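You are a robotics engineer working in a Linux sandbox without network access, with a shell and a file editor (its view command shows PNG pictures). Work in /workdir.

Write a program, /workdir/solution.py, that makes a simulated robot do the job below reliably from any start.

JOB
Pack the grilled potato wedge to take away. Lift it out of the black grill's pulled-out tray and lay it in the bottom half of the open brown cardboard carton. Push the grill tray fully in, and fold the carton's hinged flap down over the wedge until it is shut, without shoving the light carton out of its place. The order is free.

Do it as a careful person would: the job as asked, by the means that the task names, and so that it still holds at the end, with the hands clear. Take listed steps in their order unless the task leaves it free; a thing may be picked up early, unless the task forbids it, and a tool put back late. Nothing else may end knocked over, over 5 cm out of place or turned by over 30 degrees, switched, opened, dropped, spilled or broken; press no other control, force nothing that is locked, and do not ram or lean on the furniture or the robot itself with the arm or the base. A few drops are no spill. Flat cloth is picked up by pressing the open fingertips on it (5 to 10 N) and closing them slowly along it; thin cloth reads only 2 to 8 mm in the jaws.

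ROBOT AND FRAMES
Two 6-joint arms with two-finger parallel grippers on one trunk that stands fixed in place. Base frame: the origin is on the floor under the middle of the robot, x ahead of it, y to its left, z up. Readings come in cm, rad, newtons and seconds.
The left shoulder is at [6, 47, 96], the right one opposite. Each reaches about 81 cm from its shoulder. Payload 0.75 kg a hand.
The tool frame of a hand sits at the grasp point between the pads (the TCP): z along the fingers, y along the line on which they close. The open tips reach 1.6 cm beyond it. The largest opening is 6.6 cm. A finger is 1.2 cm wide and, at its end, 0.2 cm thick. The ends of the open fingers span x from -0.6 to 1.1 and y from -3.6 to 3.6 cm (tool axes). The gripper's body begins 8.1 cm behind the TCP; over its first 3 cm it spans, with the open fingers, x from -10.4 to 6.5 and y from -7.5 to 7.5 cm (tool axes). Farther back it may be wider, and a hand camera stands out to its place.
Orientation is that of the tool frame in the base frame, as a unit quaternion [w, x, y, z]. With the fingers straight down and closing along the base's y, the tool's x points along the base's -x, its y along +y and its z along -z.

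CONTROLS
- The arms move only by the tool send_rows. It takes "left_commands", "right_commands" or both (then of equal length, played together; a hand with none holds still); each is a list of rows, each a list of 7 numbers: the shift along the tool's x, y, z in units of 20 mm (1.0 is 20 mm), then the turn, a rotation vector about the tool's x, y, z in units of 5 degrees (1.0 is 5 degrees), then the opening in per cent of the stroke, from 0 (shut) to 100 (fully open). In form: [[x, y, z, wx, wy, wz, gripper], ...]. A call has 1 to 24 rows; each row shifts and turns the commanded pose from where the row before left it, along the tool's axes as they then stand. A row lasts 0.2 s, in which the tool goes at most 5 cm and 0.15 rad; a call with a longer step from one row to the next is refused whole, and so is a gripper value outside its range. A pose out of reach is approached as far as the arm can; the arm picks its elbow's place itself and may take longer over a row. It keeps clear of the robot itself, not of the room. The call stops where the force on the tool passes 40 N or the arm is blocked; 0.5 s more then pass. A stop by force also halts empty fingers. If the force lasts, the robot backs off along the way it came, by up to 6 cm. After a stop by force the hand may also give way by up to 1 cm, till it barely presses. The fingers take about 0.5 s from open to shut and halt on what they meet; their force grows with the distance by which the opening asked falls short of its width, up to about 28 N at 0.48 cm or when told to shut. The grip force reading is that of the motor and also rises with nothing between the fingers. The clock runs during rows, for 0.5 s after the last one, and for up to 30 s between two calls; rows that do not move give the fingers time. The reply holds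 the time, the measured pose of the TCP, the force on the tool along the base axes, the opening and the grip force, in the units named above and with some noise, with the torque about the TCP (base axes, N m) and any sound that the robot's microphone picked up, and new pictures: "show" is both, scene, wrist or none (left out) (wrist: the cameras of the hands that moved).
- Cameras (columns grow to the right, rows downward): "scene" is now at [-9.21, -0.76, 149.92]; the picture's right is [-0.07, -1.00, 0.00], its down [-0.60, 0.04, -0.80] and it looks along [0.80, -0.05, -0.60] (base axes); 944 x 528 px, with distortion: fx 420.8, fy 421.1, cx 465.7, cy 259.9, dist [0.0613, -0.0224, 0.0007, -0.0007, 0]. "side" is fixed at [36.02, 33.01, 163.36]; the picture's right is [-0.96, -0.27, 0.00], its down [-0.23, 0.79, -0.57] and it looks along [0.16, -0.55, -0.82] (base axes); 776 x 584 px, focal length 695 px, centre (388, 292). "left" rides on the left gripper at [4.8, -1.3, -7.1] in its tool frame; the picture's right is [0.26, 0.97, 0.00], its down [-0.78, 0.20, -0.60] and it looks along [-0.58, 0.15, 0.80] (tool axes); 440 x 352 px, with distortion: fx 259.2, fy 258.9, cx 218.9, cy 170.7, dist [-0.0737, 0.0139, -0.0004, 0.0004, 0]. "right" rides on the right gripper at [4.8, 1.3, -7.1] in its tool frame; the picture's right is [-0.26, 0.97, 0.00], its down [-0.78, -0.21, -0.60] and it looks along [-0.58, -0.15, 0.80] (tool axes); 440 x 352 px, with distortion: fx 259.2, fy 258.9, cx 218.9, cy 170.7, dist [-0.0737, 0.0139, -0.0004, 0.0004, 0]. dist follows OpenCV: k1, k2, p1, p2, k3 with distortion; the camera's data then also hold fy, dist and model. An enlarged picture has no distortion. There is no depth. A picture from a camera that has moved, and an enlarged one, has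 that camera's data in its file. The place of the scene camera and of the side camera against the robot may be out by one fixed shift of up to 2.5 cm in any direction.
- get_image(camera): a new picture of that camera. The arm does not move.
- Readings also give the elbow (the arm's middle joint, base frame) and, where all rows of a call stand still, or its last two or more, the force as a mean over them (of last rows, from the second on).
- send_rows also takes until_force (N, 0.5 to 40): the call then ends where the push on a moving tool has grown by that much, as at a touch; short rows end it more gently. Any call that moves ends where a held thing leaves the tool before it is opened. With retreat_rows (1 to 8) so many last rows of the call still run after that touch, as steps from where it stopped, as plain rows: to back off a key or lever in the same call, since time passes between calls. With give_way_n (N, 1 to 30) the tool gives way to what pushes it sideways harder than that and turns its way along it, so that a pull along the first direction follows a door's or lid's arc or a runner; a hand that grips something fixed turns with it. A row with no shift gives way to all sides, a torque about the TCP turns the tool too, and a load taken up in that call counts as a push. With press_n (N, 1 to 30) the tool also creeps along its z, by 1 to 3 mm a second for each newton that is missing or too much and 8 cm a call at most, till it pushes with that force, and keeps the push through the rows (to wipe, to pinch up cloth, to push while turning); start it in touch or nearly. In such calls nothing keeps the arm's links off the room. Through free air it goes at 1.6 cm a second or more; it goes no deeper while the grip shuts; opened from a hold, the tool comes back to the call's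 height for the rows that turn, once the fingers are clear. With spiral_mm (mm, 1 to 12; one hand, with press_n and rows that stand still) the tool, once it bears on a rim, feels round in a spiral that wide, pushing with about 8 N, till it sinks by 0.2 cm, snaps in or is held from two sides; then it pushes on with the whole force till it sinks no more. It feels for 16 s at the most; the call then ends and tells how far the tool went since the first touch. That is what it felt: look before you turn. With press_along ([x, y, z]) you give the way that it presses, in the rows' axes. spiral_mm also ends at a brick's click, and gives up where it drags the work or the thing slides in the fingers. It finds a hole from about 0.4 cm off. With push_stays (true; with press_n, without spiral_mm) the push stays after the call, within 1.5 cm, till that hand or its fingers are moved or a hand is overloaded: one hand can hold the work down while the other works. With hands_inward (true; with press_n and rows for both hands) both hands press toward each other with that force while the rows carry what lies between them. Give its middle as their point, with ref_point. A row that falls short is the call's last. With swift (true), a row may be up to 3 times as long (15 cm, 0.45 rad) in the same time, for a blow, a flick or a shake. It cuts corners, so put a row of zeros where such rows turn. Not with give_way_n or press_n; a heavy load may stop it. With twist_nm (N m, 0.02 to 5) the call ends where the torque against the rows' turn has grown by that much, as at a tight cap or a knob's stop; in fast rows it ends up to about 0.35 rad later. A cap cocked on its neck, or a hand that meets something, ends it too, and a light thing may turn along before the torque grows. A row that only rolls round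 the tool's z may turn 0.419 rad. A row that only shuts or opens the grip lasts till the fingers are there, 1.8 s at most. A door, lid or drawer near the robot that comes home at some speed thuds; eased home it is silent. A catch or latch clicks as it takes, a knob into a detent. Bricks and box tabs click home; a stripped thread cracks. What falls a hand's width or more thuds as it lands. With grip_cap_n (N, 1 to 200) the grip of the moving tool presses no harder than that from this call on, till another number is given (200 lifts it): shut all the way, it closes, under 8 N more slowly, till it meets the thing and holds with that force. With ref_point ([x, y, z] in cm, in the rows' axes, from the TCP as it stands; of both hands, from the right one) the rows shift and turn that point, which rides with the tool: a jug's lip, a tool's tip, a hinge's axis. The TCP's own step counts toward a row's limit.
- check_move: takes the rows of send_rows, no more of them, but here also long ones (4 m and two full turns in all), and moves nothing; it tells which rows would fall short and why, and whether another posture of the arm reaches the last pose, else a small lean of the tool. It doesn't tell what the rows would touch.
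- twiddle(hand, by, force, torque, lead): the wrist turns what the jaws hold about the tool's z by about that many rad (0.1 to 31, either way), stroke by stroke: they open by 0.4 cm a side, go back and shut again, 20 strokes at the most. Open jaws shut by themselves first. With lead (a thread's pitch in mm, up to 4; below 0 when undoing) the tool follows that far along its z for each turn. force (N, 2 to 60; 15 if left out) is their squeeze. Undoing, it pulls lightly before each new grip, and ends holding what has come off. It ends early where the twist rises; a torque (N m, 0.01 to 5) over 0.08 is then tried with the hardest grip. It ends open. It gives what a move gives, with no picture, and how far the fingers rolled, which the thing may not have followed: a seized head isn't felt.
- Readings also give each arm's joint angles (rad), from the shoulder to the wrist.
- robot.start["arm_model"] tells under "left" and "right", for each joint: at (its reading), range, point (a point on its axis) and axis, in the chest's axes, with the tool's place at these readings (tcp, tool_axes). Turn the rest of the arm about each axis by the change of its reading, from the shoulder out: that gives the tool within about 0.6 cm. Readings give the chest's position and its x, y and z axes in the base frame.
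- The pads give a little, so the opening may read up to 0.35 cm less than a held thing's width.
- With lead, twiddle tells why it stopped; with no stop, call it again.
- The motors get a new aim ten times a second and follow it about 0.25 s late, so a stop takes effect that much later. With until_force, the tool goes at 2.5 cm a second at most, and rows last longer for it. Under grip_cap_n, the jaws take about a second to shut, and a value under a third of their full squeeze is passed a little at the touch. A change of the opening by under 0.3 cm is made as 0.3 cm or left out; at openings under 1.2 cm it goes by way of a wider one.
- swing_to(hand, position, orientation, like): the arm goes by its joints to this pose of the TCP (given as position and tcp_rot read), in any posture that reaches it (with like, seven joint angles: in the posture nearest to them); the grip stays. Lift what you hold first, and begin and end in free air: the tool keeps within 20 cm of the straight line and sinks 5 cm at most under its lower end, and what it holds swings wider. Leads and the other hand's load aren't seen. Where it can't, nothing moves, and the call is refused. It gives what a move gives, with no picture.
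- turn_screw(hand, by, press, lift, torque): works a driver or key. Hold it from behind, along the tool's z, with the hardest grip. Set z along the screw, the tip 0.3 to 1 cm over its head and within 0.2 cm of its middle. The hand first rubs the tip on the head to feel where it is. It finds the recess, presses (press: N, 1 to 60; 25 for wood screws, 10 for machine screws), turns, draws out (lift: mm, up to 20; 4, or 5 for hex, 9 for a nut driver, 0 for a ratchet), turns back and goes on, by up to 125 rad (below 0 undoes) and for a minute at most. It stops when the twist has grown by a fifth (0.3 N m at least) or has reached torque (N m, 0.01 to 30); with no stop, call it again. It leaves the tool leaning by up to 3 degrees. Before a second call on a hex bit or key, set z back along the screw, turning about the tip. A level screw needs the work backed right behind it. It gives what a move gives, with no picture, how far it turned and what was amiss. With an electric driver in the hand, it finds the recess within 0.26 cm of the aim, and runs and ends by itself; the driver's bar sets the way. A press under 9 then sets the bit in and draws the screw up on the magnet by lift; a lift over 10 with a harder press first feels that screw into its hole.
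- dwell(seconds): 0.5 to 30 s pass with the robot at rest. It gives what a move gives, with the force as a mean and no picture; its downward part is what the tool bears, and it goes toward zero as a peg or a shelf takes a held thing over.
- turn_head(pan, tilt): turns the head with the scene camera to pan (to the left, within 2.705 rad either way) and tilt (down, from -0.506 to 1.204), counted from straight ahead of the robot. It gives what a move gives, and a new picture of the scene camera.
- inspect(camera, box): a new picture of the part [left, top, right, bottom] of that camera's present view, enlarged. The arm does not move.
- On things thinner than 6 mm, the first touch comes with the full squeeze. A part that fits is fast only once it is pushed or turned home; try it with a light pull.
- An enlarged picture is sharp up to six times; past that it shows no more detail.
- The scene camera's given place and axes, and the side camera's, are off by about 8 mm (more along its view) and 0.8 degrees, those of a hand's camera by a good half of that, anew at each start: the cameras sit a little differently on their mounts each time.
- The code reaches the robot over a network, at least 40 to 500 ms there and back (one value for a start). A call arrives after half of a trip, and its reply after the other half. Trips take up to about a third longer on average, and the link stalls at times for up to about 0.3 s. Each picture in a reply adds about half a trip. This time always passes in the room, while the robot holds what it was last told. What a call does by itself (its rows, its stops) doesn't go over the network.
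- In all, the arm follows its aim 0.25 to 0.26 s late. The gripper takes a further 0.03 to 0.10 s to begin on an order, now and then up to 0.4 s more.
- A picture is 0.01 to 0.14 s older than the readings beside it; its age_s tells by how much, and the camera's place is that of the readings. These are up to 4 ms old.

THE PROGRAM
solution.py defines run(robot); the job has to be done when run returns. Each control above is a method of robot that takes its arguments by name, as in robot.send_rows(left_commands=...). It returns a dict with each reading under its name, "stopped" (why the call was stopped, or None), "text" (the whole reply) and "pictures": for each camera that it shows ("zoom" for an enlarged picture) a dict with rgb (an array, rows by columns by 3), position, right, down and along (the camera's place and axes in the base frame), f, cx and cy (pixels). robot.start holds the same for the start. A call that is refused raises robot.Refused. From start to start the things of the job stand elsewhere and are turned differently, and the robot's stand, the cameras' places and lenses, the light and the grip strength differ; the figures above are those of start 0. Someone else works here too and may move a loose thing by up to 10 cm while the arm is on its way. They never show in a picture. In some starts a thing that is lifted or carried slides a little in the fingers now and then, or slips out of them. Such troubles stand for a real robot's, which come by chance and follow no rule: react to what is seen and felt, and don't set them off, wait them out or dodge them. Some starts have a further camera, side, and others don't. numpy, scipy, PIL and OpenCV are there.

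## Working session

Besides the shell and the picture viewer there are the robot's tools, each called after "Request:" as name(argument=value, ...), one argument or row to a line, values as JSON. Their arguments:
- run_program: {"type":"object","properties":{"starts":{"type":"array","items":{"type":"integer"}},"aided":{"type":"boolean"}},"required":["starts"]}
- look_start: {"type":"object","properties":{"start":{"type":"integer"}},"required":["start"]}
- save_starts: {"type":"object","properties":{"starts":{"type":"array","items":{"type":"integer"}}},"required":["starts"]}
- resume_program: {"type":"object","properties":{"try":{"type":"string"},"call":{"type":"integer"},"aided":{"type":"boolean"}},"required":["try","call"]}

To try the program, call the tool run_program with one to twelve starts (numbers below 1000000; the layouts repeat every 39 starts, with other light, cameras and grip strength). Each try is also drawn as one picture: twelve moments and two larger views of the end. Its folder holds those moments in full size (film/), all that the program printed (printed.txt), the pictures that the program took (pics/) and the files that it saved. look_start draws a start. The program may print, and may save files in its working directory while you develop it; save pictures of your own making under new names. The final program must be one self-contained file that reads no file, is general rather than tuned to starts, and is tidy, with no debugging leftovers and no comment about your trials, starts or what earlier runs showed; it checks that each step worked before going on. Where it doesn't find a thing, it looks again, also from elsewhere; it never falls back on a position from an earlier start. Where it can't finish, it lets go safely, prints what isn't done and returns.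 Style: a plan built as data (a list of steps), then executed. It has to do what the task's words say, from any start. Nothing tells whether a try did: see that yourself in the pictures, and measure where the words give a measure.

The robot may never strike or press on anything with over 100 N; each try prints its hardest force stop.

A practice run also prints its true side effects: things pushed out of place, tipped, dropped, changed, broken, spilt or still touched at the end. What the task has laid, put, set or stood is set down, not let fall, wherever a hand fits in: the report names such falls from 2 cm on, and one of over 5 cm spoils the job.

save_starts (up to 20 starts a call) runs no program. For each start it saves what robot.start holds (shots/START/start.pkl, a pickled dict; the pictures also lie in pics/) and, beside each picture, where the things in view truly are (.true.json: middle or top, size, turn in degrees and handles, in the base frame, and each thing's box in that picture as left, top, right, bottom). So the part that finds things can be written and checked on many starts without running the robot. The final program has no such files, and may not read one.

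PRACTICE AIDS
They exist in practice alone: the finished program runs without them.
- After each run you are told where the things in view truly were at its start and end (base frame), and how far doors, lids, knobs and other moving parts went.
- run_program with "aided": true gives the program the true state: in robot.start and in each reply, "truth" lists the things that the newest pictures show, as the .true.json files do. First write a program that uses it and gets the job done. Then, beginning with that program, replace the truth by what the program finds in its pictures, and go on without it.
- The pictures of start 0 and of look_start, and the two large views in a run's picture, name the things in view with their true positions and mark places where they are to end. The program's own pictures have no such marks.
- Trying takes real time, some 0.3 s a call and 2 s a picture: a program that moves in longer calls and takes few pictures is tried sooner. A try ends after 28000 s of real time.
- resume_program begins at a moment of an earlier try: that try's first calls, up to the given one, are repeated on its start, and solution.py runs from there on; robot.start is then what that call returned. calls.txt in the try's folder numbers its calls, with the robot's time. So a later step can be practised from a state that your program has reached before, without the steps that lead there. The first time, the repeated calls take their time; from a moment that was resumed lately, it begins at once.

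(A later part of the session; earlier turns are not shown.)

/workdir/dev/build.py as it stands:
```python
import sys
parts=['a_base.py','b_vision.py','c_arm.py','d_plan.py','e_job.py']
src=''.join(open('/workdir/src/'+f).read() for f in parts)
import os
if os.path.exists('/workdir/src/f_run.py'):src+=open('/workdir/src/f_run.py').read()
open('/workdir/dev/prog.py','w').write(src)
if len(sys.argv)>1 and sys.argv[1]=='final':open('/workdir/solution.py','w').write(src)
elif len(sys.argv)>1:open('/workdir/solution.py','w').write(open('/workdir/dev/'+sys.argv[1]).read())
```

Request:
run_program(
  starts=[20,21,22,23,24,25,26,27,28],
)

```text
start 20: the program ran to its end; ended at 178 s after 134 calls; force stops 0; side effects: none; picture: runs/031_start20/film.png
truly, at the start (base frame, cm): potato wedge middle [38.8, -21.5, 82.7], turned -18.0 degrees; burger box top [34.1, -2.7, 80.2], turned 37.0 degrees; grill tray middle [35.2, -35.2, 82.2], slid to 17.0 (shut 0.0, open 19.0); burger box lid middle [27.3, 6.3, 89.0], turned to 110.2 degrees (shut 0.0, open 165.0); burger box middle [34.1, -2.7, 81.8], turned 37.0 degrees; white cheese piece middle [33.0, 20.0, 81.5], turned -90.0 degrees; pail lid middle [60.8, 13.4, 95.9], turned -90.0 degrees; waffle iron lid middle [58.2, -3.5, 86.5], turned to -0.0 degrees (shut 0.0, open 84.0); waffle iron middle [57.8, -3.5, 83.0], turned -90.0 degrees; olive tongs arm middle [59.7, 18.5, 88.8], turned to -0.0 degrees (shut 0.0, open 7.0); olives pail middle [61.0, 16.8, 87.5], turned -28.0 degrees; olive tongs middle [61.6, 20.4, 90.7], turned -85.0 degrees; party grill middle [56.5, -34.0, 84.6], turned -86.0 degrees
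truly, at the end (base frame, cm): potato wedge middle [34.8, -3.8, 81.1], turned 30.0 degrees; burger box top [34.1, -2.7, 80.2], turned 37.0 degrees; grill tray middle [52.2, -34.1, 82.2], slid to 0.0 (shut 0.0, open 19.0); burger box lid middle [34.2, -2.8, 86.2], turned to -0.0 degrees (shut 0.0, open 165.0); mince toast middle [38.0, 77.0, 97.8], turned -20.0 degrees; glass plate middle [38.0, 77.0, 96.7], turned -90.0 degrees; baking tray middle [48.5, 77.5, 96.2], turned 0.0 degrees; party grill middle [56.5, -34.0, 84.6], turned -86.0 degrees; white cheese piece middle [33.0, 20.0, 81.5], turned -90.0 degrees; olive tongs middle [61.6, 20.4, 90.7], turned -85.0 degrees; tongs middle [57.2, 77.9, 97.5], turned -20.0 degrees; food box middle [57.8, 78.5, 98.9], turned 0.0 degrees; olive tongs arm middle [59.7, 18.5, 88.8], turned to -0.0 degrees (shut 0.0, open 7.0); pail lid middle [60.8, 13.4, 95.9], turned -90.0 degrees
truly, parts that move: grill tray slides from 0 (shut) to 190 (open) mm: 170 at the start, -0 to 170 on the way, 0 at the end; burger box lid turns from 0 (shut) to 165 (open) degrees: 110.2 at the start, -0 to 111 on the way, -0 at the end; waffle iron lid turns from 0 (shut) to 84 (open) degrees: -0 at the start, -0 to -0 on the way, -0 at the end; olive tongs arm turns from 0 (shut) to 7 (open) degrees: -0 at the start, -0 to -0 on the way, -0 at the end; grill switch turns from -26 (shut) to 26 (open) degrees: -26 at the start, -26 to -26 on the way, -26 at the end
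Done: the wedge is in the carton, the tray is in and the flap is shut.

start 21: the program ran to its end; ended at 228 s after 172 calls; force stops 0; side effects: none; picture: runs/031_start21/film.png
truly, at the start (base frame, cm): potato wedge middle [45.4, -23.5, 82.7], turned -33.0 degrees; burger box top [37.2, -3.4, 80.2], turned 63.0 degrees; grill tray middle [40.2, -35.2, 82.2], slid to 17.0 (shut 0.0, open 19.0); burger box lid middle [27.1, 1.7, 89.0], turned to 110.2 degrees (shut 0.0, open 165.0); burger box middle [37.2, -3.4, 81.8], turned 63.0 degrees; white cheese piece middle [38.0, 20.0, 81.5], turned -90.0 degrees; party grill middle [61.5, -34.0, 84.6], turned -86.0 degrees; pail lid middle [65.8, 13.4, 95.9], turned -90.0 degrees; waffle iron lid middle [63.2, -3.5, 86.5], turned to -0.0 degrees (shut 0.0, open 84.0); waffle iron middle [62.8, -3.5, 83.0], turned -90.0 degrees; olive tongs arm middle [64.7, 18.5, 88.8], turned to -0.0 degrees (shut 0.0, open 7.0)
truly, at the end (base frame, cm): potato wedge middle [35.6, -2.5, 81.1], turned -104.0 degrees; burger box top [37.4, -3.5, 80.2], turned 63.0 degrees; grill tray middle [57.2, -34.1, 82.2], slid to 0.0 (shut 0.0, open 19.0); burger box lid middle [37.5, -3.6, 86.2], turned to -0.0 degrees (shut 0.0, open 165.0); mince toast middle [43.0, 77.0, 97.8], turned -20.0 degrees; glass plate middle [43.0, 77.0, 96.7], turned -90.0 degrees; white cheese piece middle [38.0, 20.0, 81.5], turned -90.0 degrees; baking tray middle [53.5, 77.5, 96.2], turned 0.0 degrees; roast peppers jar middle [62.2, 74.0, 136.6], turned -20.0 degrees
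truly, parts that move: grill tray slides from 0 (shut) to 190 (open) mm: 170 at the start, -0 to 170 on the way, 0 at the end; burger box lid turns from 0 (shut) to 165 (open) degrees: 110.2 at the start, -0 to 110.5 on the way, -0 at the end; waffle iron lid turns from 0 (shut) to 84 (open) degrees: -0 at the start, -0 to -0 on the way, -0 at the end; olive tongs arm turns from 0 (shut) to 7 (open) degrees: -0 at the start, -0 to -0 on the way, -0 at the end; grill switch turns from -26 (shut) to 26 (open) degrees: -26 at the start, -26 to -26 on the way, -26 at the end
lift the wedge out: the wedge lies otherwise than it first seemed
Done: the wedge is in the carton, the tray is in and the flap is shut.

start 22: the program ran to its end; ended at 225 s after 151 calls; force stops 0; side effects: none; picture: runs/031_start22/film.png
truly, at the start (base frame, cm): potato wedge middle [37.0, -37.1, 82.7], turned -107.0 degrees; burger box top [29.3, -6.3, 80.2], turned -99.0 degrees; grill tray middle [35.2, -35.2, 82.2], slid to 17.0 (shut 0.0, open 19.0); burger box lid middle [40.4, -8.1, 89.0], turned to 110.2 degrees (shut 0.0, open 165.0); mince toast middle [38.0, 77.0, 97.8], turned -20.0 degrees; glass plate middle [38.0, 77.0, 96.7], turned -90.0 degrees; baking tray middle [48.5, 77.5, 96.2], turned 0.0 degrees; tongs middle [57.1, 77.9, 97.5], turned -20.0 degrees; food box middle [57.8, 78.5, 98.9], turned 0.0 degrees; olive tongs middle [61.6, 20.4, 90.7], turned -85.0 degrees; party grill middle [56.5, -34.0, 84.6], turned -86.0 degrees; tongs arm middle [59.1, 79.6, 97.4], turned to -0.0 degrees (shut 0.0, open 15.0); white cheese piece middle [33.0, 20.0, 81.5], turned -90.0 degrees; olive tongs arm middle [59.7, 18.5, 88.8], turned to -0.0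 degrees (shut 0.0, open 7.0); pail lid middle [60.8, 13.4, 95.9], turned -90.0 degrees
truly, at the end (base frame, cm): potato wedge middle [28.0, -6.0, 81.1], turned -105.0 degrees; burger box top [29.5, -6.4, 80.2], turned -99.0 degrees; grill tray middle [52.2, -34.0, 82.2], slid to 0.0 (shut 0.0, open 19.0); burger box lid middle [29.5, -6.4, 86.2], turned to -0.0 degrees (shut 0.0, open 165.0); mince toast middle [38.0, 77.0, 97.8], turned -20.0 degrees; glass plate middle [38.0, 77.0, 96.7], turned -90.0 degrees; baking tray middle [48.5, 77.5, 96.2], turned 0.0 degrees; white cheese piece middle [33.0, 20.0, 81.5], turned -90.0 degrees; party grill middle [56.5, -34.0, 84.6], turned -86.0 degrees; olive tongs middle [61.6, 20.4, 90.7], turned -85.0 degrees; tongs middle [57.1, 77.9, 97.5], turned -20.0 degrees; olive tongs arm middle [59.7, 18.5, 88.8], turned to -0.0 degrees (shut 0.0, open 7.0); pail lid middle [60.8, 13.4, 95.9], turned -90.0 degrees; food box middle [57.8, 78.5, 98.9], turned 0.0 degrees
truly, parts that move: grill tray slides from 0 (shut) to 190 (open) mm: 170 at the start, -0 to 171.5 on the way, 0 at the end; burger box lid turns from 0 (shut) to 165 (open) degrees: 110.2 at the start, -0 to 110.8 on the way, -0 at the end; tongs arm turns from 0 (shut) to 15 (open) degrees: -0 at the start, -0 to -0 on the way, -0 at the end; olive tongs arm turns from 0 (shut) to 7 (open) degrees: -0 at the start, -0 to -0 on the way, -0 at the end; waffle iron lid turns from 0 (shut) to 84 (open) degrees: -0 at the start, -0 to -0 on the way, -0 at the end
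Done: the wedge is in the carton, the tray is in and the flap is shut.

start 23: the program ran to its end; ended at 405 s after 333 calls; force stops 0; side effects: none; picture: runs/031_start23/film.png
truly, at the start (base frame, cm): potato wedge middle [44.0, -34.3, 82.7], turned 154.0 degrees; burger box top [40.3, 1.8, 80.2], turned 125.0 degrees; grill tray middle [40.2, -35.2, 82.2], slid to 17.0 (shut 0.0, open 19.0); burger box lid middle [31.1, -4.7, 89.0], turned to 110.2 degrees (shut 0.0, open 165.0); burger box middle [40.3, 1.8, 81.8], turned 125.0 degrees; white cheese piece middle [38.0, 20.0, 81.5], turned -90.0 degrees; pail lid middle [65.8, 13.4, 95.9], turned -90.0 degrees; waffle iron lid middle [63.2, -3.5, 86.5], turned to -0.0 degrees (shut 0.0, open 84.0); olive tongs arm middle [64.7, 18.5, 88.8], turned to -0.0 degrees (shut 0.0, open 7.0); waffle iron middle [62.8, -3.5, 83.0], turned -90.0 degrees
truly, at the end (base frame, cm): potato wedge middle [42.1, 2.4, 81.1], turned 121.0 degrees; burger box top [40.5, 1.8, 80.2], turned 125.0 degrees; grill tray middle [57.2, -34.0, 82.2], slid to 0.0 (shut 0.0, open 19.0); burger box lid middle [40.6, 1.9, 86.2], turned to -0.0 degrees (shut 0.0, open 165.0); white cheese piece middle [38.0, 20.0, 81.5], turned -90.0 degrees; baking tray middle [53.5, 77.5, 96.2], turned 0.0 degrees; party grill middle [61.5, -34.0, 84.6], turned -86.0 degrees; grill switch middle [67.0, -54.7, 84.5], turned to -26.0 degrees (shut -26.0, open 26.0); roast peppers jar middle [62.2, 74.0, 136.6], turned -20.0 degrees
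truly, parts that move: grill tray slides from 0 (shut) to 190 (open) mm: 170 at the start, -0 to 170 on the way, 0 at the end; burger box lid turns from 0 (shut) to 165 (open) degrees: 110.2 at the start, -0 to 110.3 on the way, -0 at the end; waffle iron lid turns from 0 (shut) to 84 (open) degrees: -0 at the start, -0 to -0 on the way, -0 at the end; olive tongs arm turns from 0 (shut) to 7 (open) degrees: -0 at the start, -0 to -0 on the way, -0 at the end; grill switch turns from -26 (shut) to 26 (open) degrees: -26 at the start, -26 to -26 on the way, -26 at the end
lift the wedge out: the right arm was stopped: stopped in row 7 (right hand): the held thing left the tool; the commanded pose is now the measured one
lift the wedge out: the right arm was stopped: stopped in row 6 (right hand): the held thing left the tool; the commanded pose is now the measured one
lift the wedge out: the right arm was stopped: stopped in row 9 (right hand): the held thing left the tool; the commanded pose is now the measured one
lift the wedge out: the right arm was stopped: stopped in row 6 (right hand): the held thing left the tool; the commanded pose is now the measured one
lift the wedge out: the right arm was stopped: stopped in row 7 (right hand): the held thing left the tool; the commanded pose is now the measured one
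lay the wedge in the carton: the right arm was stopped: stopped in row 4 (right hand): the held thing left the tool; the commanded pose is now the measured one
lift the wedge out: the right arm was stopped: stopped in row 1 (right hand): the held thing left the tool; the commanded pose is now the measured one
Done: the wedge is in the carton, the tray is in and the flap is shut.

start 24: the program ran to its end; ended at 175 s after 127 calls; force stops 0; side effects: none; picture: runs/031_start24/film.png
truly, at the start (base frame, cm): potato wedge middle [36.9, -36.2, 82.7], turned 123.0 degrees; burger box top [34.0, -5.3, 80.2], turned -27.0 degrees; grill tray middle [40.2, -35.2, 82.2], slid to 17.0 (shut 0.0, open 19.0); burger box lid middle [39.1, 4.8, 89.0], turned to 110.3 degrees (shut 0.0, open 165.0); mince toast middle [43.0, 77.0, 97.8], turned -20.0 degrees; glass plate middle [43.0, 77.0, 96.7], turned -90.0 degrees; party grill middle [61.5, -34.0, 84.6], turned -86.0 degrees; baking tray middle [53.5, 77.5, 96.2], turned 0.0 degrees; tongs middle [62.2, 77.9, 97.5], turned -20.0 degrees; white cheese piece middle [38.0, 20.0, 81.5], turned -90.0 degrees; food box middle [62.8, 78.5, 98.9], turned 0.0 degrees; olive tongs middle [66.6, 20.4, 90.7], turned -85.0 degrees; tongs arm middle [64.2, 79.5, 97.4], turned to -0.0 degrees (shut 0.0, open 15.0)
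truly, at the end (base frame, cm): potato wedge middle [34.5, -5.9, 81.1], turned 107.0 degrees; burger box top [34.0, -5.5, 80.2], turned -26.0 degrees; grill tray middle [57.2, -34.1, 82.2], slid to 0.0 (shut 0.0, open 19.0); burger box lid middle [33.9, -5.6, 86.2], turned to -0.0 degrees (shut 0.0, open 165.0); mince toast middle [43.0, 77.0, 97.8], turned -20.0 degrees; glass plate middle [43.0, 77.0, 96.7], turned -90.0 degrees; white cheese piece middle [38.0, 20.0, 81.5], turned -90.0 degrees; baking tray middle [53.5, 77.5, 96.2], turned 0.0 degrees
truly, parts that move: grill tray slides from 0 (shut) to 190 (open) mm: 170 at the start, -0 to 170 on the way, 0 at the end; burger box lid turns from 0 (shut) to 165 (open) degrees: 110.3 at the start, -0 to 111 on the way, -0 at the end; tongs arm turns from 0 (shut) to 15 (open) degrees: -0 at the start, -0 to -0 on the way, -0 at the end; waffle iron lid turns from 0 (shut) to 84 (open) degrees: -0 at the start, -0 to -0 on the way, -0 at the end; olive tongs arm turns from 0 (shut) to 7 (open) degrees: -0 at the start, -0 to -0 on the way, -0 at the end
Done: the wedge is in the carton, the tray is in and the flap is shut.

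start 25: the program ran to its end; ended at 406 s after 341 calls; force stops 0; side effects: none; picture: runs/031_start25/film.png
truly, at the start (base frame, cm): potato wedge middle [44.3, -22.8, 82.7], turned -146.0 degrees; burger box top [37.6, 8.3, 80.2], turned 7.0 degrees; grill tray middle [40.2, -35.2, 82.2], slid to 17.0 (shut 0.0, open 19.0); burger box lid middle [36.3, 19.5, 89.0], turned to 110.2 degrees (shut 0.0, open 165.0); burger box middle [37.6, 8.3, 81.8], turned 7.0 degrees; party grill middle [61.5, -34.0, 84.6], turned -86.0 degrees; pail lid middle [65.8, 13.4, 95.9], turned -90.0 degrees; waffle iron lid middle [63.2, -3.5, 86.5], turned to -0.0 degrees (shut 0.0, open 84.0); waffle iron middle [62.8, -3.5, 83.0], turned -90.0 degrees; olive tongs arm middle [64.7, 18.5, 88.8], turned to -0.0 degrees (shut 0.0, open 7.0); olive tongs middle [66.6, 20.4, 90.7], turned -85.0 degrees; olives pail middle [66.0, 16.8, 87.5], turned -28.0 degrees
truly, at the end (base frame, cm): potato wedge middle [38.2, 8.7, 81.1], turned -178.0 degrees; burger box top [37.7, 8.4, 80.2], turned 7.0 degrees; grill tray middle [57.2, -34.1, 82.2], slid to 0.0 (shut 0.0, open 19.0); burger box lid middle [37.7, 8.3, 86.2], turned to -0.0 degrees (shut 0.0, open 165.0); mince toast middle [43.0, 77.0, 97.8], turned -20.0 degrees; glass plate middle [43.0, 77.0, 96.7], turned -90.0 degrees; white cheese piece middle [38.0, 20.0, 81.5], turned -90.0 degrees; baking tray middle [53.5, 77.5, 96.2], turned 0.0 degrees; party grill middle [61.5, -34.0, 84.6], turned -86.0 degrees; grill switch middle [66.9, -54.7, 84.5], turned to -26.0 degrees (shut -26.0, open 26.0)
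truly, parts that move: grill tray slides from 0 (shut) to 190 (open) mm: 170 at the start, 0 to 170 on the way, 0 at the end; burger box lid turns from 0 (shut) to 165 (open) degrees: 110.2 at the start, -0 to 110.6 on the way, -0 at the end; waffle iron lid turns from 0 (shut) to 84 (open) degrees: -0 at the start, -0 to -0 on the way, -0 at the end; olive tongs arm turns from 0 (shut) to 7 (open) degrees: -0 at the start, -0 to -0 on the way, -0 at the end; grill switch turns from -26 (shut) to 26 (open) degrees: -26 at the start, -26 to -26 on the way, -26 at the end
lift the wedge out: the right arm was stopped: stopped in row 7 (right hand): the held thing left the tool; the commanded pose is now the measured one
lift the wedge out: the right arm was stopped: stopped in row 9 (right hand): the held thing left the tool; the commanded pose is now the measured one
lift the wedge out: the right arm was stopped: stopped in row 7 (right hand): the held thing left the tool; the commanded pose is now the measured one
lift the wedge out: the right arm was stopped: stopped in row 8 (right hand): the held thing left the tool; the commanded pose is now the measured one
lift the wedge out: the right arm was stopped: stopped in row 8 (right hand): the held thing left the tool; the commanded pose is now the measured one
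lift the wedge out: the right arm was stopped: stopped in row 7 (right hand): the held thing left the tool; the commanded pose is now the measured one
Done: the wedge is in the carton, the tray is in and the flap is shut.

start 26: the program ran to its end; ended at 211 s after 150 calls; force stops 0; side effects: none; picture: runs/031_start26/film.png
truly, at the start (base frame, cm): potato wedge middle [38.7, -35.3, 82.7], turned 70.0 degrees; burger box top [37.5, 7.0, 80.2], turned -82.0 degrees; grill tray middle [40.2, -35.2, 82.2], slid to 17.0 (shut 0.0, open 19.0); burger box lid middle [48.7, 8.7, 89.0], turned to 110.2 degrees (shut 0.0, open 165.0); burger box middle [37.5, 7.0, 81.8], turned -82.0 degrees; white cheese piece middle [38.0, 20.0, 81.5], turned -90.0 degrees; party grill middle [61.5, -34.0, 84.6], turned -86.0 degrees; pail lid middle [65.8, 13.4, 95.9], turned -90.0 degrees; waffle iron lid middle [63.2, -3.5, 86.5], turned to -0.0 degrees (shut 0.0, open 84.0); waffle iron middle [62.8, -3.5, 83.0], turned -90.0 degrees; olive tongs arm middle [64.7, 18.5, 88.8], turned to -0.0 degrees (shut 0.0, open 7.0); olive tongs middle [66.6, 20.4, 90.7], turned -85.0 degrees; olives pail middle [66.0, 16.8, 87.5], turned -28.0 degrees
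truly, at the end (base frame, cm): potato wedge middle [36.2, 6.5, 81.1], turned 180.0 degrees; burger box top [36.5, 6.1, 80.2], turned -81.0 degrees; grill tray middle [57.2, -34.0, 82.2], slid to 0.0 (shut 0.0, open 19.0); burger box lid middle [36.4, 6.1, 86.2], turned to -0.0 degrees (shut 0.0, open 165.0); mince toast middle [43.0, 77.0, 97.8], turned -20.0 degrees; glass plate middle [43.0, 77.0, 96.7], turned -90.0 degrees; white cheese piece middle [38.0, 20.0, 81.5], turned -90.0 degrees; baking tray middle [53.5, 77.5, 96.2], turned 0.0 degrees
truly, parts that move: grill tray slides from 0 (shut) to 190 (open) mm: 170 at the start, -0 to 170 on the way, 0 at the end; burger box lid turns from 0 (shut) to 165 (open) degrees: 110.2 at the start, -0 to 110.8 on the way, -0 at the end; waffle iron lid turns from 0 (shut) to 84 (open) degrees: -0 at the start, -0 to -0 on the way, -0 at the end; olive tongs arm turns from 0 (shut) to 7 (open) degrees: -0 at the start, -0 to -0 on the way, -0 at the end; grill switch turns from -26 (shut) to 26 (open) degrees: -26 at the start, -26 to -26 on the way, -26 at the end
lay the wedge in the carton: the right arm was stopped: stopped in row 4 (right hand): the held thing left the tool; the commanded pose is now the measured one
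Done: the wedge is in the carton, the tray is in and the flap is shut.

start 27: the program ran to its end; ended at 235 s after 151 calls; force stops 0; side effects: none; picture: runs/031_start27/film.png
truly, at the start (base frame, cm): potato wedge middle [38.6, -21.2, 82.7], turned -101.0 degrees; burger box top [38.9, 7.6, 80.2], turned -59.0 degrees; grill tray middle [40.2, -35.2, 82.2], slid to 17.0 (shut 0.0, open 19.0); burger box lid middle [48.6, 13.4, 89.0], turned to 110.2 degrees (shut 0.0, open 165.0); burger box middle [38.9, 7.6, 81.8], turned -59.0 degrees; white cheese piece middle [38.0, 20.0, 81.5], turned -90.0 degrees; pail lid middle [65.8, 13.4, 95.9], turned -90.0 degrees; waffle iron lid middle [63.2, -3.5, 86.5], turned to -0.0 degrees (shut 0.0, open 84.0); waffle iron middle [62.8, -3.5, 83.0], turned -90.0 degrees; olive tongs arm middle [64.7, 18.5, 88.8], turned to -0.0 degrees (shut 0.0, open 7.0); party grill middle [61.5, -34.0, 84.6], turned -86.0 degrees; olives pail middle [66.0, 16.8, 87.5], turned -28.0 degrees; olive tongs middle [66.6, 20.4, 90.7], turned -85.0 degrees
truly, at the end (base frame, cm): potato wedge middle [38.8, 7.6, 81.1], turned -167.0 degrees; burger box top [38.9, 7.4, 80.2], turned -59.0 degrees; grill tray middle [57.2, -34.0, 82.2], slid to 0.0 (shut 0.0, open 19.0); burger box lid middle [38.8, 7.4, 86.2], turned to -0.0 degrees (shut 0.0, open 165.0); mince toast middle [43.0, 77.0, 97.8], turned -20.0 degrees; glass plate middle [43.0, 77.0, 96.7], turned -90.0 degrees; white cheese piece middle [38.0, 20.0, 81.5], turned -90.0 degrees; baking tray middle [53.5, 77.5, 96.2], turned 0.0 degrees
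truly, parts that move: grill tray slides from 0 (shut) to 190 (open) mm: 170 at the start, -0 to 170 on the way, 0 at the end; burger box lid turns from 0 (shut) to 165 (open) degrees: 110.2 at the start, -0 to 110.6 on the way, -0 at the end; waffle iron lid turns from 0 (shut) to 84 (open) degrees: -0 at the start, -0 to -0 on the way, -0 at the end; olive tongs arm turns from 0 (shut) to 7 (open) degrees: -0 at the start, -0 to -0 on the way, -0 at the end; grill switch turns from -26 (shut) to 26 (open) degrees: -26 at the start, -26 to -26 on the way, -26 at the end
lift the wedge out: the right arm was stopped: stopped in row 10 (right hand): the held thing left the tool; the commanded pose is now the measured one
Done: the wedge is in the carton, the tray is in and the flap is shut.

start 28: the program ran to its end; ended at 331 s after 221 calls; force stops 0; side effects: none; picture: runs/031_start28/film.png
truly, at the start (base frame, cm): potato wedge middle [44.8, -33.4, 82.7], turned -52.0 degrees; burger box top [41.6, -8.1, 80.2], turned -162.0 degrees; grill tray middle [45.2, -35.2, 82.2], slid to 17.0 (shut 0.0, open 19.0); burger box lid middle [45.1, -18.8, 89.0], turned to 110.2 degrees (shut 0.0, open 165.0); mince toast middle [48.0, 77.0, 97.8], turned -20.0 degrees; glass plate middle [48.0, 77.0, 96.7], turned -90.0 degrees; baking tray middle [58.5, 77.5, 96.2], turned 0.0 degrees; burger box middle [41.6, -8.1, 81.8], turned -162.0 degrees; white cheese piece middle [43.0, 20.0, 81.5], turned -90.0 degrees; party grill middle [66.5, -34.0, 84.6], turned -86.0 degrees; tongs middle [67.1, 77.9, 97.5], turned -20.0 degrees; food box middle [67.8, 78.5, 98.9], turned 0.0 degrees
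truly, at the end (base frame, cm): potato wedge middle [44.6, -5.6, 81.1], turned 40.0 degrees; burger box top [44.2, -5.6, 80.2], turned -137.0 degrees; grill tray middle [62.2, -34.0, 82.2], slid to 0.0 (shut 0.0, open 19.0); burger box lid middle [44.1, -5.5, 86.2], turned to -0.0 degrees (shut 0.0, open 165.0); glass plate middle [48.0, 77.0, 96.7], turned -90.0 degrees; white cheese piece middle [43.0, 20.0, 81.5], turned -90.0 degrees
truly, parts that move: grill tray slides from 0 (shut) to 190 (open) mm: 170 at the start, -0 to 170 on the way, 0 at the end; burger box lid turns from 0 (shut) to 165 (open) degrees: 110.2 at the start, -0 to 110.9 on the way, -0 at the end; waffle iron lid turns from 0 (shut) to 84 (open) degrees: -0 at the start, -0 to -0 on the way, -0 at the end; olive tongs arm turns from 0 (shut) to 7 (open) degrees: -0 at the start, -0 to -0 on the way, -0 at the end
lay the wedge in the carton: the right arm was stopped: stopped in row 1 (right hand): the held thing left the tool; the commanded pose is now the measured one
lift the wedge out: the right arm was stopped: stopped in row 10 (right hand): the held thing left the tool; the commanded pose is now the measured one
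lay the wedge in the carton: the right arm was stopped: stopped in row 9 (right hand): the held thing left the tool; the commanded pose is now the measured one
Done: the wedge is in the carton, the tray is in and the flap is shut.
```

View /workdir/runs/031_start28/film.png

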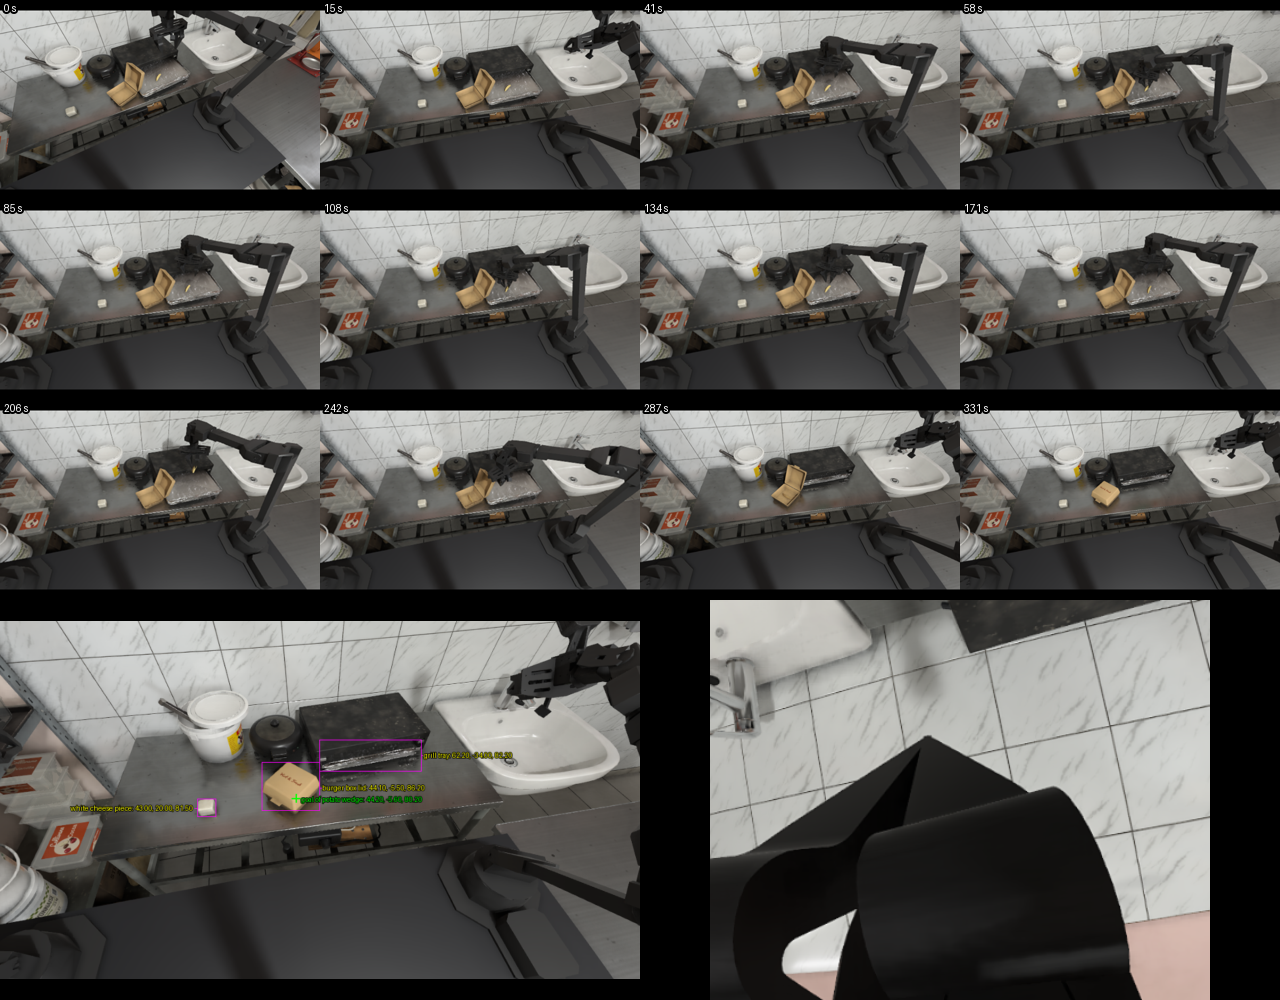

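```bash
cd /workdir && cat dev/x1.py dev/spy.py; head -20 runs/031_start28/calls.txt; ls runs/031_start28
```

```text
import sys;sys.path.insert(0,'/workdir/dev')
from spy import *
NEG=True
def run(robot):
    def wrap(f):
        def g(job):
            log('==',f.__name__);r=f(job)
            if f.__name__=='survey' and NEG:prog.floor_mark(job.look_from_above(job.carrier,job.carton.base,24),job.carton)
            log('   ',f.__name__,r,'carton',short(job.carton),'grill',short(job.grill));return r
        return g
    for k,s in enumerate(prog.PLAN):
        prog.PLAN[k]=dataclasses.replace(s,act=wrap(s.act),check=wrap(s.check))
        if s is prog.SEARCH:prog.SEARCH=prog.PLAN[k]
    wf=prog.floor_mark
    def wof(p,c):
        pickle.dump((p,c,TRUTH.get('potato wedge'),TRUTH.get('floor')),open(f'floor_{CALLS[0]:03d}.pkl','wb'));return wf(p,c)
    prog.floor_mark=wof
    prog.print=lambda *a:(log('PRINT',*a),print(*[str(x)[:110].replace('the ','') for x in a]))
    try:prog.run(Spy(robot))
    except Exception:log(traceback.format_exc());print('failed',traceback.format_exc()[-400:])
"""dev harness: wraps robot and prog functions to log to log.txt / log.pkl"""
import sys,pickle,time,traceback,functools,dataclasses
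sys.path.insert(0,'/workdir/dev')
import numpy as np, prog
np.set_printoptions(precision=2,suppress=True,linewidth=220)
LOG=open('log.txt','w');TRUTH={};CALLS=[0]
def log(*a):print(*a,file=LOG,flush=True)
class Spy:
    def __init__(s,robot):
        s._r=robot;s.start=robot.start;s.Refused=robot.Refused;s.last={};s.note('start',robot.start,{})
    def note(s,name,r,kw):
        extra=[l for l in r['text'].split('\n') if not l.startswith(('left_','right_','chest','head','clock','right joints','left joints')) and l.strip()] if name=='send_rows' else []
        for t in r.get('truth',[]) or []:TRUTH['floor' if 'top' in t else t['name']]=t
        st=[]
        for n,k in(('potato wedge','centre'),('floor','top'),('floor','yaw'),('burger box lid','now'),('grill tray','now')):
            if n in TRUTH and s.last.get((n,k))!=TRUTH[n][k]:s.last[n,k]=TRUTH[n][k];st.append(f'{n[-5:]}.{k}={TRUTH[n][k]}')
        h='left' if 'left_commands' in kw else 'right'
        if name=='send_rows':log(f'  #{CALLS[0]} {r["clock"]} {h[0]} n{len(kw[h+"_commands"])}',np.array(r[h+'_position']),'F',np.array(r[h+'_ft_force']).round(),'w',r[h+'_width'],r[h+'_grip_force'],r['stopped'] or '',extra or '',*st)
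        else:log(f'  #{CALLS[0]} {name}',*st)
    def __getattr__(s,name):
        f=getattr(s._r,name)
        def g(**kw):
            r=f(**kw);CALLS[0]+=1;s.note(name,r,kw);return r
        return g
def short(v):
    if dataclasses.is_dataclass(v):return type(v).__name__+'('+', '.join(short(getattr(v,f.name)) for f in dataclasses.fields(v))+')'
    if isinstance(v,(tuple,list)):return '('+', '.join(short(x) for x in v)+')'
    if isinstance(v,(float,np.floating)):return f'{v:.2f}' if abs(v)>.2 else f'{v:.3f}'
    return str(v)
def trace(owner,*names):
    for name in names:
        def mk(f,name):
            @functools.wraps(f)
            def g(*a,**k):
                t=time.process_time()
                try:r=f(*a,**k)
                except Exception as e:log('!',name,repr(e));raise
                log('>',name,short(r),f'[{time.process_time()-t:.1f}s]');return r
            return g
        if hasattr(owner,name):setattr(owner,name,mk(getattr(owner,name),name))
trace(prog,'finger_offset','search_carton','sight_carton','locate_grill','tray_travel','plan_grasp','plan_view','approach','plan_catch','plan_slide','plan_push')
trace(prog,'floor_mark');trace(prog.Job,'carton_stays','wedge_in','seen_again');trace(prog,'plan_rake');trace(prog.Arm,'feel')
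_pf=prog.plan_folding
def pf(arm,c,b,f):
    r=_pf(arm,c,b,f);log('> plan_folding',arm.side,f,round(r[0],2),r[1][0],r[1][-1]);return r
prog.plan_folding=pf
_pc=prog.plan_carry
def pc(arm,end,*a):
    r=_pc(arm,end,*a);log('> plan_carry',len(r),r[0],r[len(r)//2],r[-1],'end',end,'offset',arm.offset);return r
prog.plan_carry=pc

_cal=prog.Arm.calibrate
def cal(a,p,f):
    _cal(a,p,f);log('> calibrate',a.side,np.degrees(a.bias),a.offset)
prog.Arm.calibrate=cal
1 1.1 s send_rows
2 3.9 s send_rows
3 4.9 s send_rows
4 6.3 s send_rows
5 9.1 s send_rows
6 10.0 s send_rows
7 11.8 s turn_head
8 12.3 s inspect
9 15.1 s turn_head
10 16.1 s inspect
11 17.6 s send_rows
12 20.6 s send_rows
13 23.4 s send_rows
14 23.6 s inspect
15 24.9 s send_rows
16 25.7 s inspect
17 27.0 s send_rows
18 27.4 s inspect
19 27.9 s inspect
20 35.1 s send_rows
calls.txt
film
film.png
pics
printed.txt
solution.py
```

```bash
cd /workdir && sed -i 's/^NEG=True/NEG=False/' dev/x1.py && python3 dev/build.py x1.py && sed -n 150,221p runs/031_start28/calls.txt | tr '\n' ';' | sed 's/send_rows/r/g'; ls runs/031_start28/pics/*.png | xargs -n1 basename | tail -16 | tr '\n' ' '
```

```text
150 220.8 s r;151 222.2 s r;152 223.6 s r;153 224.9 s r;154 226.4 s r;155 227.3 s r;156 228.3 s r;157 228.5 s inspect;158 231.0 s r;159 232.4 s r;160 233.3 s r;161 238.6 s r;162 240.0 s r;163 242.1 s r;164 244.4 s r;165 246.4 s r;166 247.4 s r;167 248.7 s r;168 249.9 s r;169 251.3 s r;170 256.7 s r;171 257.7 s r;172 258.6 s r;173 259.6 s r;174 260.6 s r;175 261.6 s r;176 262.5 s r;177 263.5 s r;178 264.4 s r;179 265.4 s r;180 266.4 s r;181 267.3 s r;182 268.3 s r;183 269.4 s r;184 270.3 s r;185 271.3 s r;186 272.3 s r;187 273.2 s r;188 274.2 s r;189 275.3 s r;190 276.5 s r;191 279.3 s r;192 282.1 s r;193 283.1 s r;194 284.4 s turn_head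;195 285.1 s inspect;196 285.7 s inspect;197 287.4 s turn_head;198 287.9 s inspect;199 294.2 s r;200 296.7 s r;201 299.1 s r;202 301.4 s r;203 301.7 s inspect;204 305.1 s r;205 308.3 s r;206 311.3 s r;207 312.2 s r;208 313.2 s r;209 314.1 s r;210 315.1 s r;211 316.1 s r;212 317.1 s r;213 318.1 s r;214 319.1 s r;215 320.2 s r;216 321.4 s r;217 324.3 s r;218 327.1 s r;219 329.8 s r;220 330.8 s r;221 331.0 s inspect;131_zoom.png 132_zoom.png 137_right.png 142_right.png 146_right.png 162_zoom.png 166_zoom.png 184_zoom.png 187_right.png 224_scene.png 225_zoom.png 226_zoom.png 227_scene.png 228_zoom.png 233_zoom.png 253_zoom.png 
```

Request:
run_program(
  starts=[28,23,25,26],
  aided=true,
)

```text
start 28: the program ran to its end; ended at 205 s after 131 calls; force stops 0; side effects: none; picture: runs/032_start28/film.png
truly, at the start (base frame, cm): potato wedge middle [44.8, -33.4, 82.7], turned -52.0 degrees; burger box top [41.6, -8.1, 80.2], turned -162.0 degrees; grill tray middle [45.2, -35.2, 82.2], slid to 17.0 (shut 0.0, open 19.0); burger box lid middle [45.1, -18.8, 89.0], turned to 110.2 degrees (shut 0.0, open 165.0); mince toast middle [48.0, 77.0, 97.8], turned -20.0 degrees; glass plate middle [48.0, 77.0, 96.7], turned -90.0 degrees; baking tray middle [58.5, 77.5, 96.2], turned 0.0 degrees; burger box middle [41.6, -8.1, 81.8], turned -162.0 degrees; white cheese piece middle [43.0, 20.0, 81.5], turned -90.0 degrees; party grill middle [66.5, -34.0, 84.6], turned -86.0 degrees; tongs middle [67.1, 77.9, 97.5], turned -20.0 degrees; food box middle [67.8, 78.5, 98.9], turned 0.0 degrees
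truly, at the end (base frame, cm): potato wedge middle [44.0, -5.9, 81.1], turned -6.0 degrees; burger box top [43.9, -5.6, 80.2], turned -138.0 degrees; grill tray middle [62.2, -34.0, 82.2], slid to 0.0 (shut 0.0, open 19.0); burger box lid middle [43.8, -5.5, 86.2], turned to -0.0 degrees (shut 0.0, open 165.0); glass plate middle [48.0, 77.0, 96.7], turned -90.0 degrees; white cheese piece middle [43.0, 20.0, 81.5], turned -90.0 degrees
truly, parts that move: grill tray slides from 0 (shut) to 190 (open) mm: 170 at the start, -0 to 170 on the way, 0 at the end; burger box lid turns from 0 (shut) to 165 (open) degrees: 110.2 at the start, -0 to 110.6 on the way, -0 at the end; waffle iron lid turns from 0 (shut) to 84 (open) degrees: -0 at the start, -0 to -0 on the way, -0 at the end; olive tongs arm turns from 0 (shut) to 7 (open) degrees: -0 at the start, -0 to -0 on the way, -0 at the end
Done: wedge is in carton, tray is in and flap is shut.

start 23: the program ran to its end; ended at 610 s after 511 calls; force stops 0; side effects: none; picture: runs/032_start23/film.png
truly, at the start (base frame, cm): potato wedge middle [44.0, -34.3, 82.7], turned 154.0 degrees; burger box top [40.3, 1.8, 80.2], turned 125.0 degrees; grill tray middle [40.2, -35.2, 82.2], slid to 17.0 (shut 0.0, open 19.0); burger box lid middle [31.1, -4.7, 89.0], turned to 110.2 degrees (shut 0.0, open 165.0); burger box middle [40.3, 1.8, 81.8], turned 125.0 degrees; white cheese piece middle [38.0, 20.0, 81.5], turned -90.0 degrees; pail lid middle [65.8, 13.4, 95.9], turned -90.0 degrees; waffle iron lid middle [63.2, -3.5, 86.5], turned to -0.0 degrees (shut 0.0, open 84.0); olive tongs arm middle [64.7, 18.5, 88.8], turned to -0.0 degrees (shut 0.0, open 7.0); waffle iron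 middle [62.8, -3.5, 83.0], turned -90.0 degrees
truly, at the end (base frame, cm): potato wedge middle [42.0, 2.9, 81.1], turned 121.0 degrees; burger box top [40.5, 1.9, 80.2], turned 125.0 degrees; grill tray middle [57.2, -34.0, 82.2], slid to 0.0 (shut 0.0, open 19.0); burger box lid middle [40.5, 2.0, 86.2], turned to -0.0 degrees (shut 0.0, open 165.0); white cheese piece middle [38.0, 20.0, 81.5], turned -90.0 degrees; baking tray middle [53.5, 77.5, 96.2], turned 0.0 degrees; party grill middle [61.5, -34.0, 84.6], turned -86.0 degrees; grill switch middle [67.0, -54.7, 84.5], turned to -26.0 degrees (shut -26.0, open 26.0); roast peppers jar middle [62.2, 74.0, 136.6], turned -20.0 degrees
truly, parts that move: grill tray slides from 0 (shut) to 190 (open) mm: 170 at the start, -0 to 170 on the way, 0 at the end; burger box lid turns from 0 (shut) to 165 (open) degrees: 110.2 at the start, -0 to 110.5 on the way, -0 at the end; waffle iron lid turns from 0 (shut) to 84 (open) degrees: -0 at the start, -0 to -0 on the way, -0 at the end; olive tongs arm turns from 0 (shut) to 7 (open) degrees: -0 at the start, -0 to -0 on the way, -0 at the end; grill switch turns from -26 (shut) to 26 (open) degrees: -26 at the start, -26 to -26 on the way, -26 at the end
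lift wedge out: right arm was stopped: stopped in row 7 (right hand): held thing left tool; th
lift wedge out: right arm was stopped: stopped in row 7 (right hand): held thing left tool; th
lift wedge out: right arm was stopped: stopped in row 1 (right hand): held thing left tool; th
lift wedge out: right arm was stopped: stopped in row 7 (right hand): held thing left tool; th
lift wedge out: right arm was stopped: stopped in row 7 (right hand): held thing left tool; th
lift wedge out: right arm was stopped: stopped in row 7 (right hand): held thing left tool; th
lift wedge out: right arm was stopped: stopped in row 10 (right hand): held thing left tool; t
lift wedge out: right arm was stopped: stopped in row 6 (right hand): held thing left tool; th
lift wedge out: right arm was stopped: stopped in row 6 (right hand): held thing left tool; th
lift wedge out: right arm was stopped: stopped in row 9 (right hand): held thing left tool; th
lift wedge out: right arm was stopped: stopped in row 7 (right hand): held thing left tool; th
lift wedge out: right arm was stopped: stopped in row 7 (right hand): held thing left tool; th
lift wedge out: right arm was stopped: stopped in row 1 (right hand): held thing left tool; th
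Done: wedge is in carton, tray is in and flap is shut.

start 25: the program ran to its end; ended at 501 s after 425 calls; force stops 0; side effects: none; picture: runs/032_start25/film.png
truly, at the start (base frame, cm): potato wedge middle [44.3, -22.8, 82.7], turned -146.0 degrees; burger box top [37.6, 8.3, 80.2], turned 7.0 degrees; grill tray middle [40.2, -35.2, 82.2], slid to 17.0 (shut 0.0, open 19.0); burger box lid middle [36.3, 19.5, 89.0], turned to 110.2 degrees (shut 0.0, open 165.0); burger box middle [37.6, 8.3, 81.8], turned 7.0 degrees; party grill middle [61.5, -34.0, 84.6], turned -86.0 degrees; pail lid middle [65.8, 13.4, 95.9], turned -90.0 degrees; waffle iron lid middle [63.2, -3.5, 86.5], turned to -0.0 degrees (shut 0.0, open 84.0); waffle iron middle [62.8, -3.5, 83.0], turned -90.0 degrees; olive tongs arm middle [64.7, 18.5, 88.8], turned to -0.0 degrees (shut 0.0, open 7.0); olive tongs middle [66.6, 20.4, 90.7], turned -85.0 degrees; olives pail middle [66.0, 16.8, 87.5], turned -28.0 degrees
truly, at the end (base frame, cm): potato wedge middle [37.9, 8.8, 81.1], turned -176.0 degrees; burger box top [37.7, 8.3, 80.2], turned 7.0 degrees; grill tray middle [57.2, -34.1, 82.2], slid to 0.0 (shut 0.0, open 19.0); burger box lid middle [37.7, 8.2, 86.2], turned to -0.0 degrees (shut 0.0, open 165.0); mince toast middle [43.0, 77.0, 97.8], turned -20.0 degrees; glass plate middle [43.0, 77.0, 96.7], turned -90.0 degrees; white cheese piece middle [38.0, 20.0, 81.5], turned -90.0 degrees; baking tray middle [53.5, 77.5, 96.2], turned 0.0 degrees; party grill middle [61.5, -34.0, 84.6], turned -86.0 degrees; grill switch middle [66.9, -54.7, 84.5], turned to -26.0 degrees (shut -26.0, open 26.0)
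truly, parts that move: grill tray slides from 0 (shut) to 190 (open) mm: 170 at the start, -0 to 170 on the way, 0 at the end; burger box lid turns from 0 (shut) to 165 (open) degrees: 110.2 at the start, -0 to 110.4 on the way, -0 at the end; waffle iron lid turns from 0 (shut) to 84 (open) degrees: -0 at the start, -0 to -0 on the way, -0 at the end; olive tongs arm turns from 0 (shut) to 7 (open) degrees: -0 at the start, -0 to -0 on the way, -0 at the end; grill switch turns from -26 (shut) to 26 (open) degrees: -26 at the start, -26 to -26 on the way, -26 at the end
lift wedge out: right arm was stopped: stopped in row 6 (right hand): held thing left tool; th
lift wedge out: right arm was stopped: stopped in row 6 (right hand): held thing left tool; th
lift wedge out: right arm was stopped: stopped in row 9 (right hand): held thing left tool; th
lift wedge out: right arm was stopped: stopped in row 7 (right hand): held thing left tool; th
lift wedge out: right arm was stopped: stopped in row 7 (right hand): held thing left tool; th
lift wedge out: right arm was stopped: stopped in row 8 (right hand): held thing left tool; th
lift wedge out: right arm was stopped: stopped in row 8 (right hand): held thing left tool; th
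lift wedge out: right arm was stopped: stopped in row 8 (right hand): held thing left tool; th
lift wedge out: right arm was stopped: stopped in row 7 (right hand): held thing left tool; th
Done: wedge is in carton, tray is in and flap is shut.

start 26: the program ran to its end; ended at 217 s after 155 calls; force stops 0; side effects: none; picture: runs/032_start26/film.png
truly, at the start (base frame, cm): potato wedge middle [38.7, -35.3, 82.7], turned 70.0 degrees; burger box top [37.5, 7.0, 80.2], turned -82.0 degrees; grill tray middle [40.2, -35.2, 82.2], slid to 17.0 (shut 0.0, open 19.0); burger box lid middle [48.7, 8.7, 89.0], turned to 110.2 degrees (shut 0.0, open 165.0); burger box middle [37.5, 7.0, 81.8], turned -82.0 degrees; white cheese piece middle [38.0, 20.0, 81.5], turned -90.0 degrees; party grill middle [61.5, -34.0, 84.6], turned -86.0 degrees; pail lid middle [65.8, 13.4, 95.9], turned -90.0 degrees; waffle iron lid middle [63.2, -3.5, 86.5], turned to -0.0 degrees (shut 0.0, open 84.0); waffle iron middle [62.8, -3.5, 83.0], turned -90.0 degrees; olive tongs arm middle [64.7, 18.5, 88.8], turned to -0.0 degrees (shut 0.0, open 7.0); olive tongs middle [66.6, 20.4, 90.7], turned -85.0 degrees; olives pail middle [66.0, 16.8, 87.5], turned -28.0 degrees
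truly, at the end (base frame, cm): potato wedge middle [36.1, 6.5, 81.1], turned 180.0 degrees; burger box top [36.4, 6.1, 80.2], turned -81.0 degrees; grill tray middle [57.2, -34.0, 82.2], slid to 0.0 (shut 0.0, open 19.0); burger box lid middle [36.4, 6.1, 86.2], turned to -0.0 degrees (shut 0.0, open 165.0); mince toast middle [43.0, 77.0, 97.8], turned -20.0 degrees; glass plate middle [43.0, 77.0, 96.7], turned -90.0 degrees; white cheese piece middle [38.0, 20.0, 81.5], turned -90.0 degrees; baking tray middle [53.5, 77.5, 96.2], turned 0.0 degrees
truly, parts that move: grill tray slides from 0 (shut) to 190 (open) mm: 170 at the start, -0 to 170 on the way, 0 at the end; burger box lid turns from 0 (shut) to 165 (open) degrees: 110.2 at the start, 0 to 110.4 on the way, -0 at the end; waffle iron lid turns from 0 (shut) to 84 (open) degrees: -0 at the start, -0 to -0 on the way, -0 at the end; olive tongs arm turns from 0 (shut) to 7 (open) degrees: -0 at the start, -0 to -0 on the way, -0 at the end; grill switch turns from -26 (shut) to 26 (open) degrees: -26 at the start, -26 to -26 on the way, -26 at the end
Done: wedge is in carton, tray is in and flap is shut.
```

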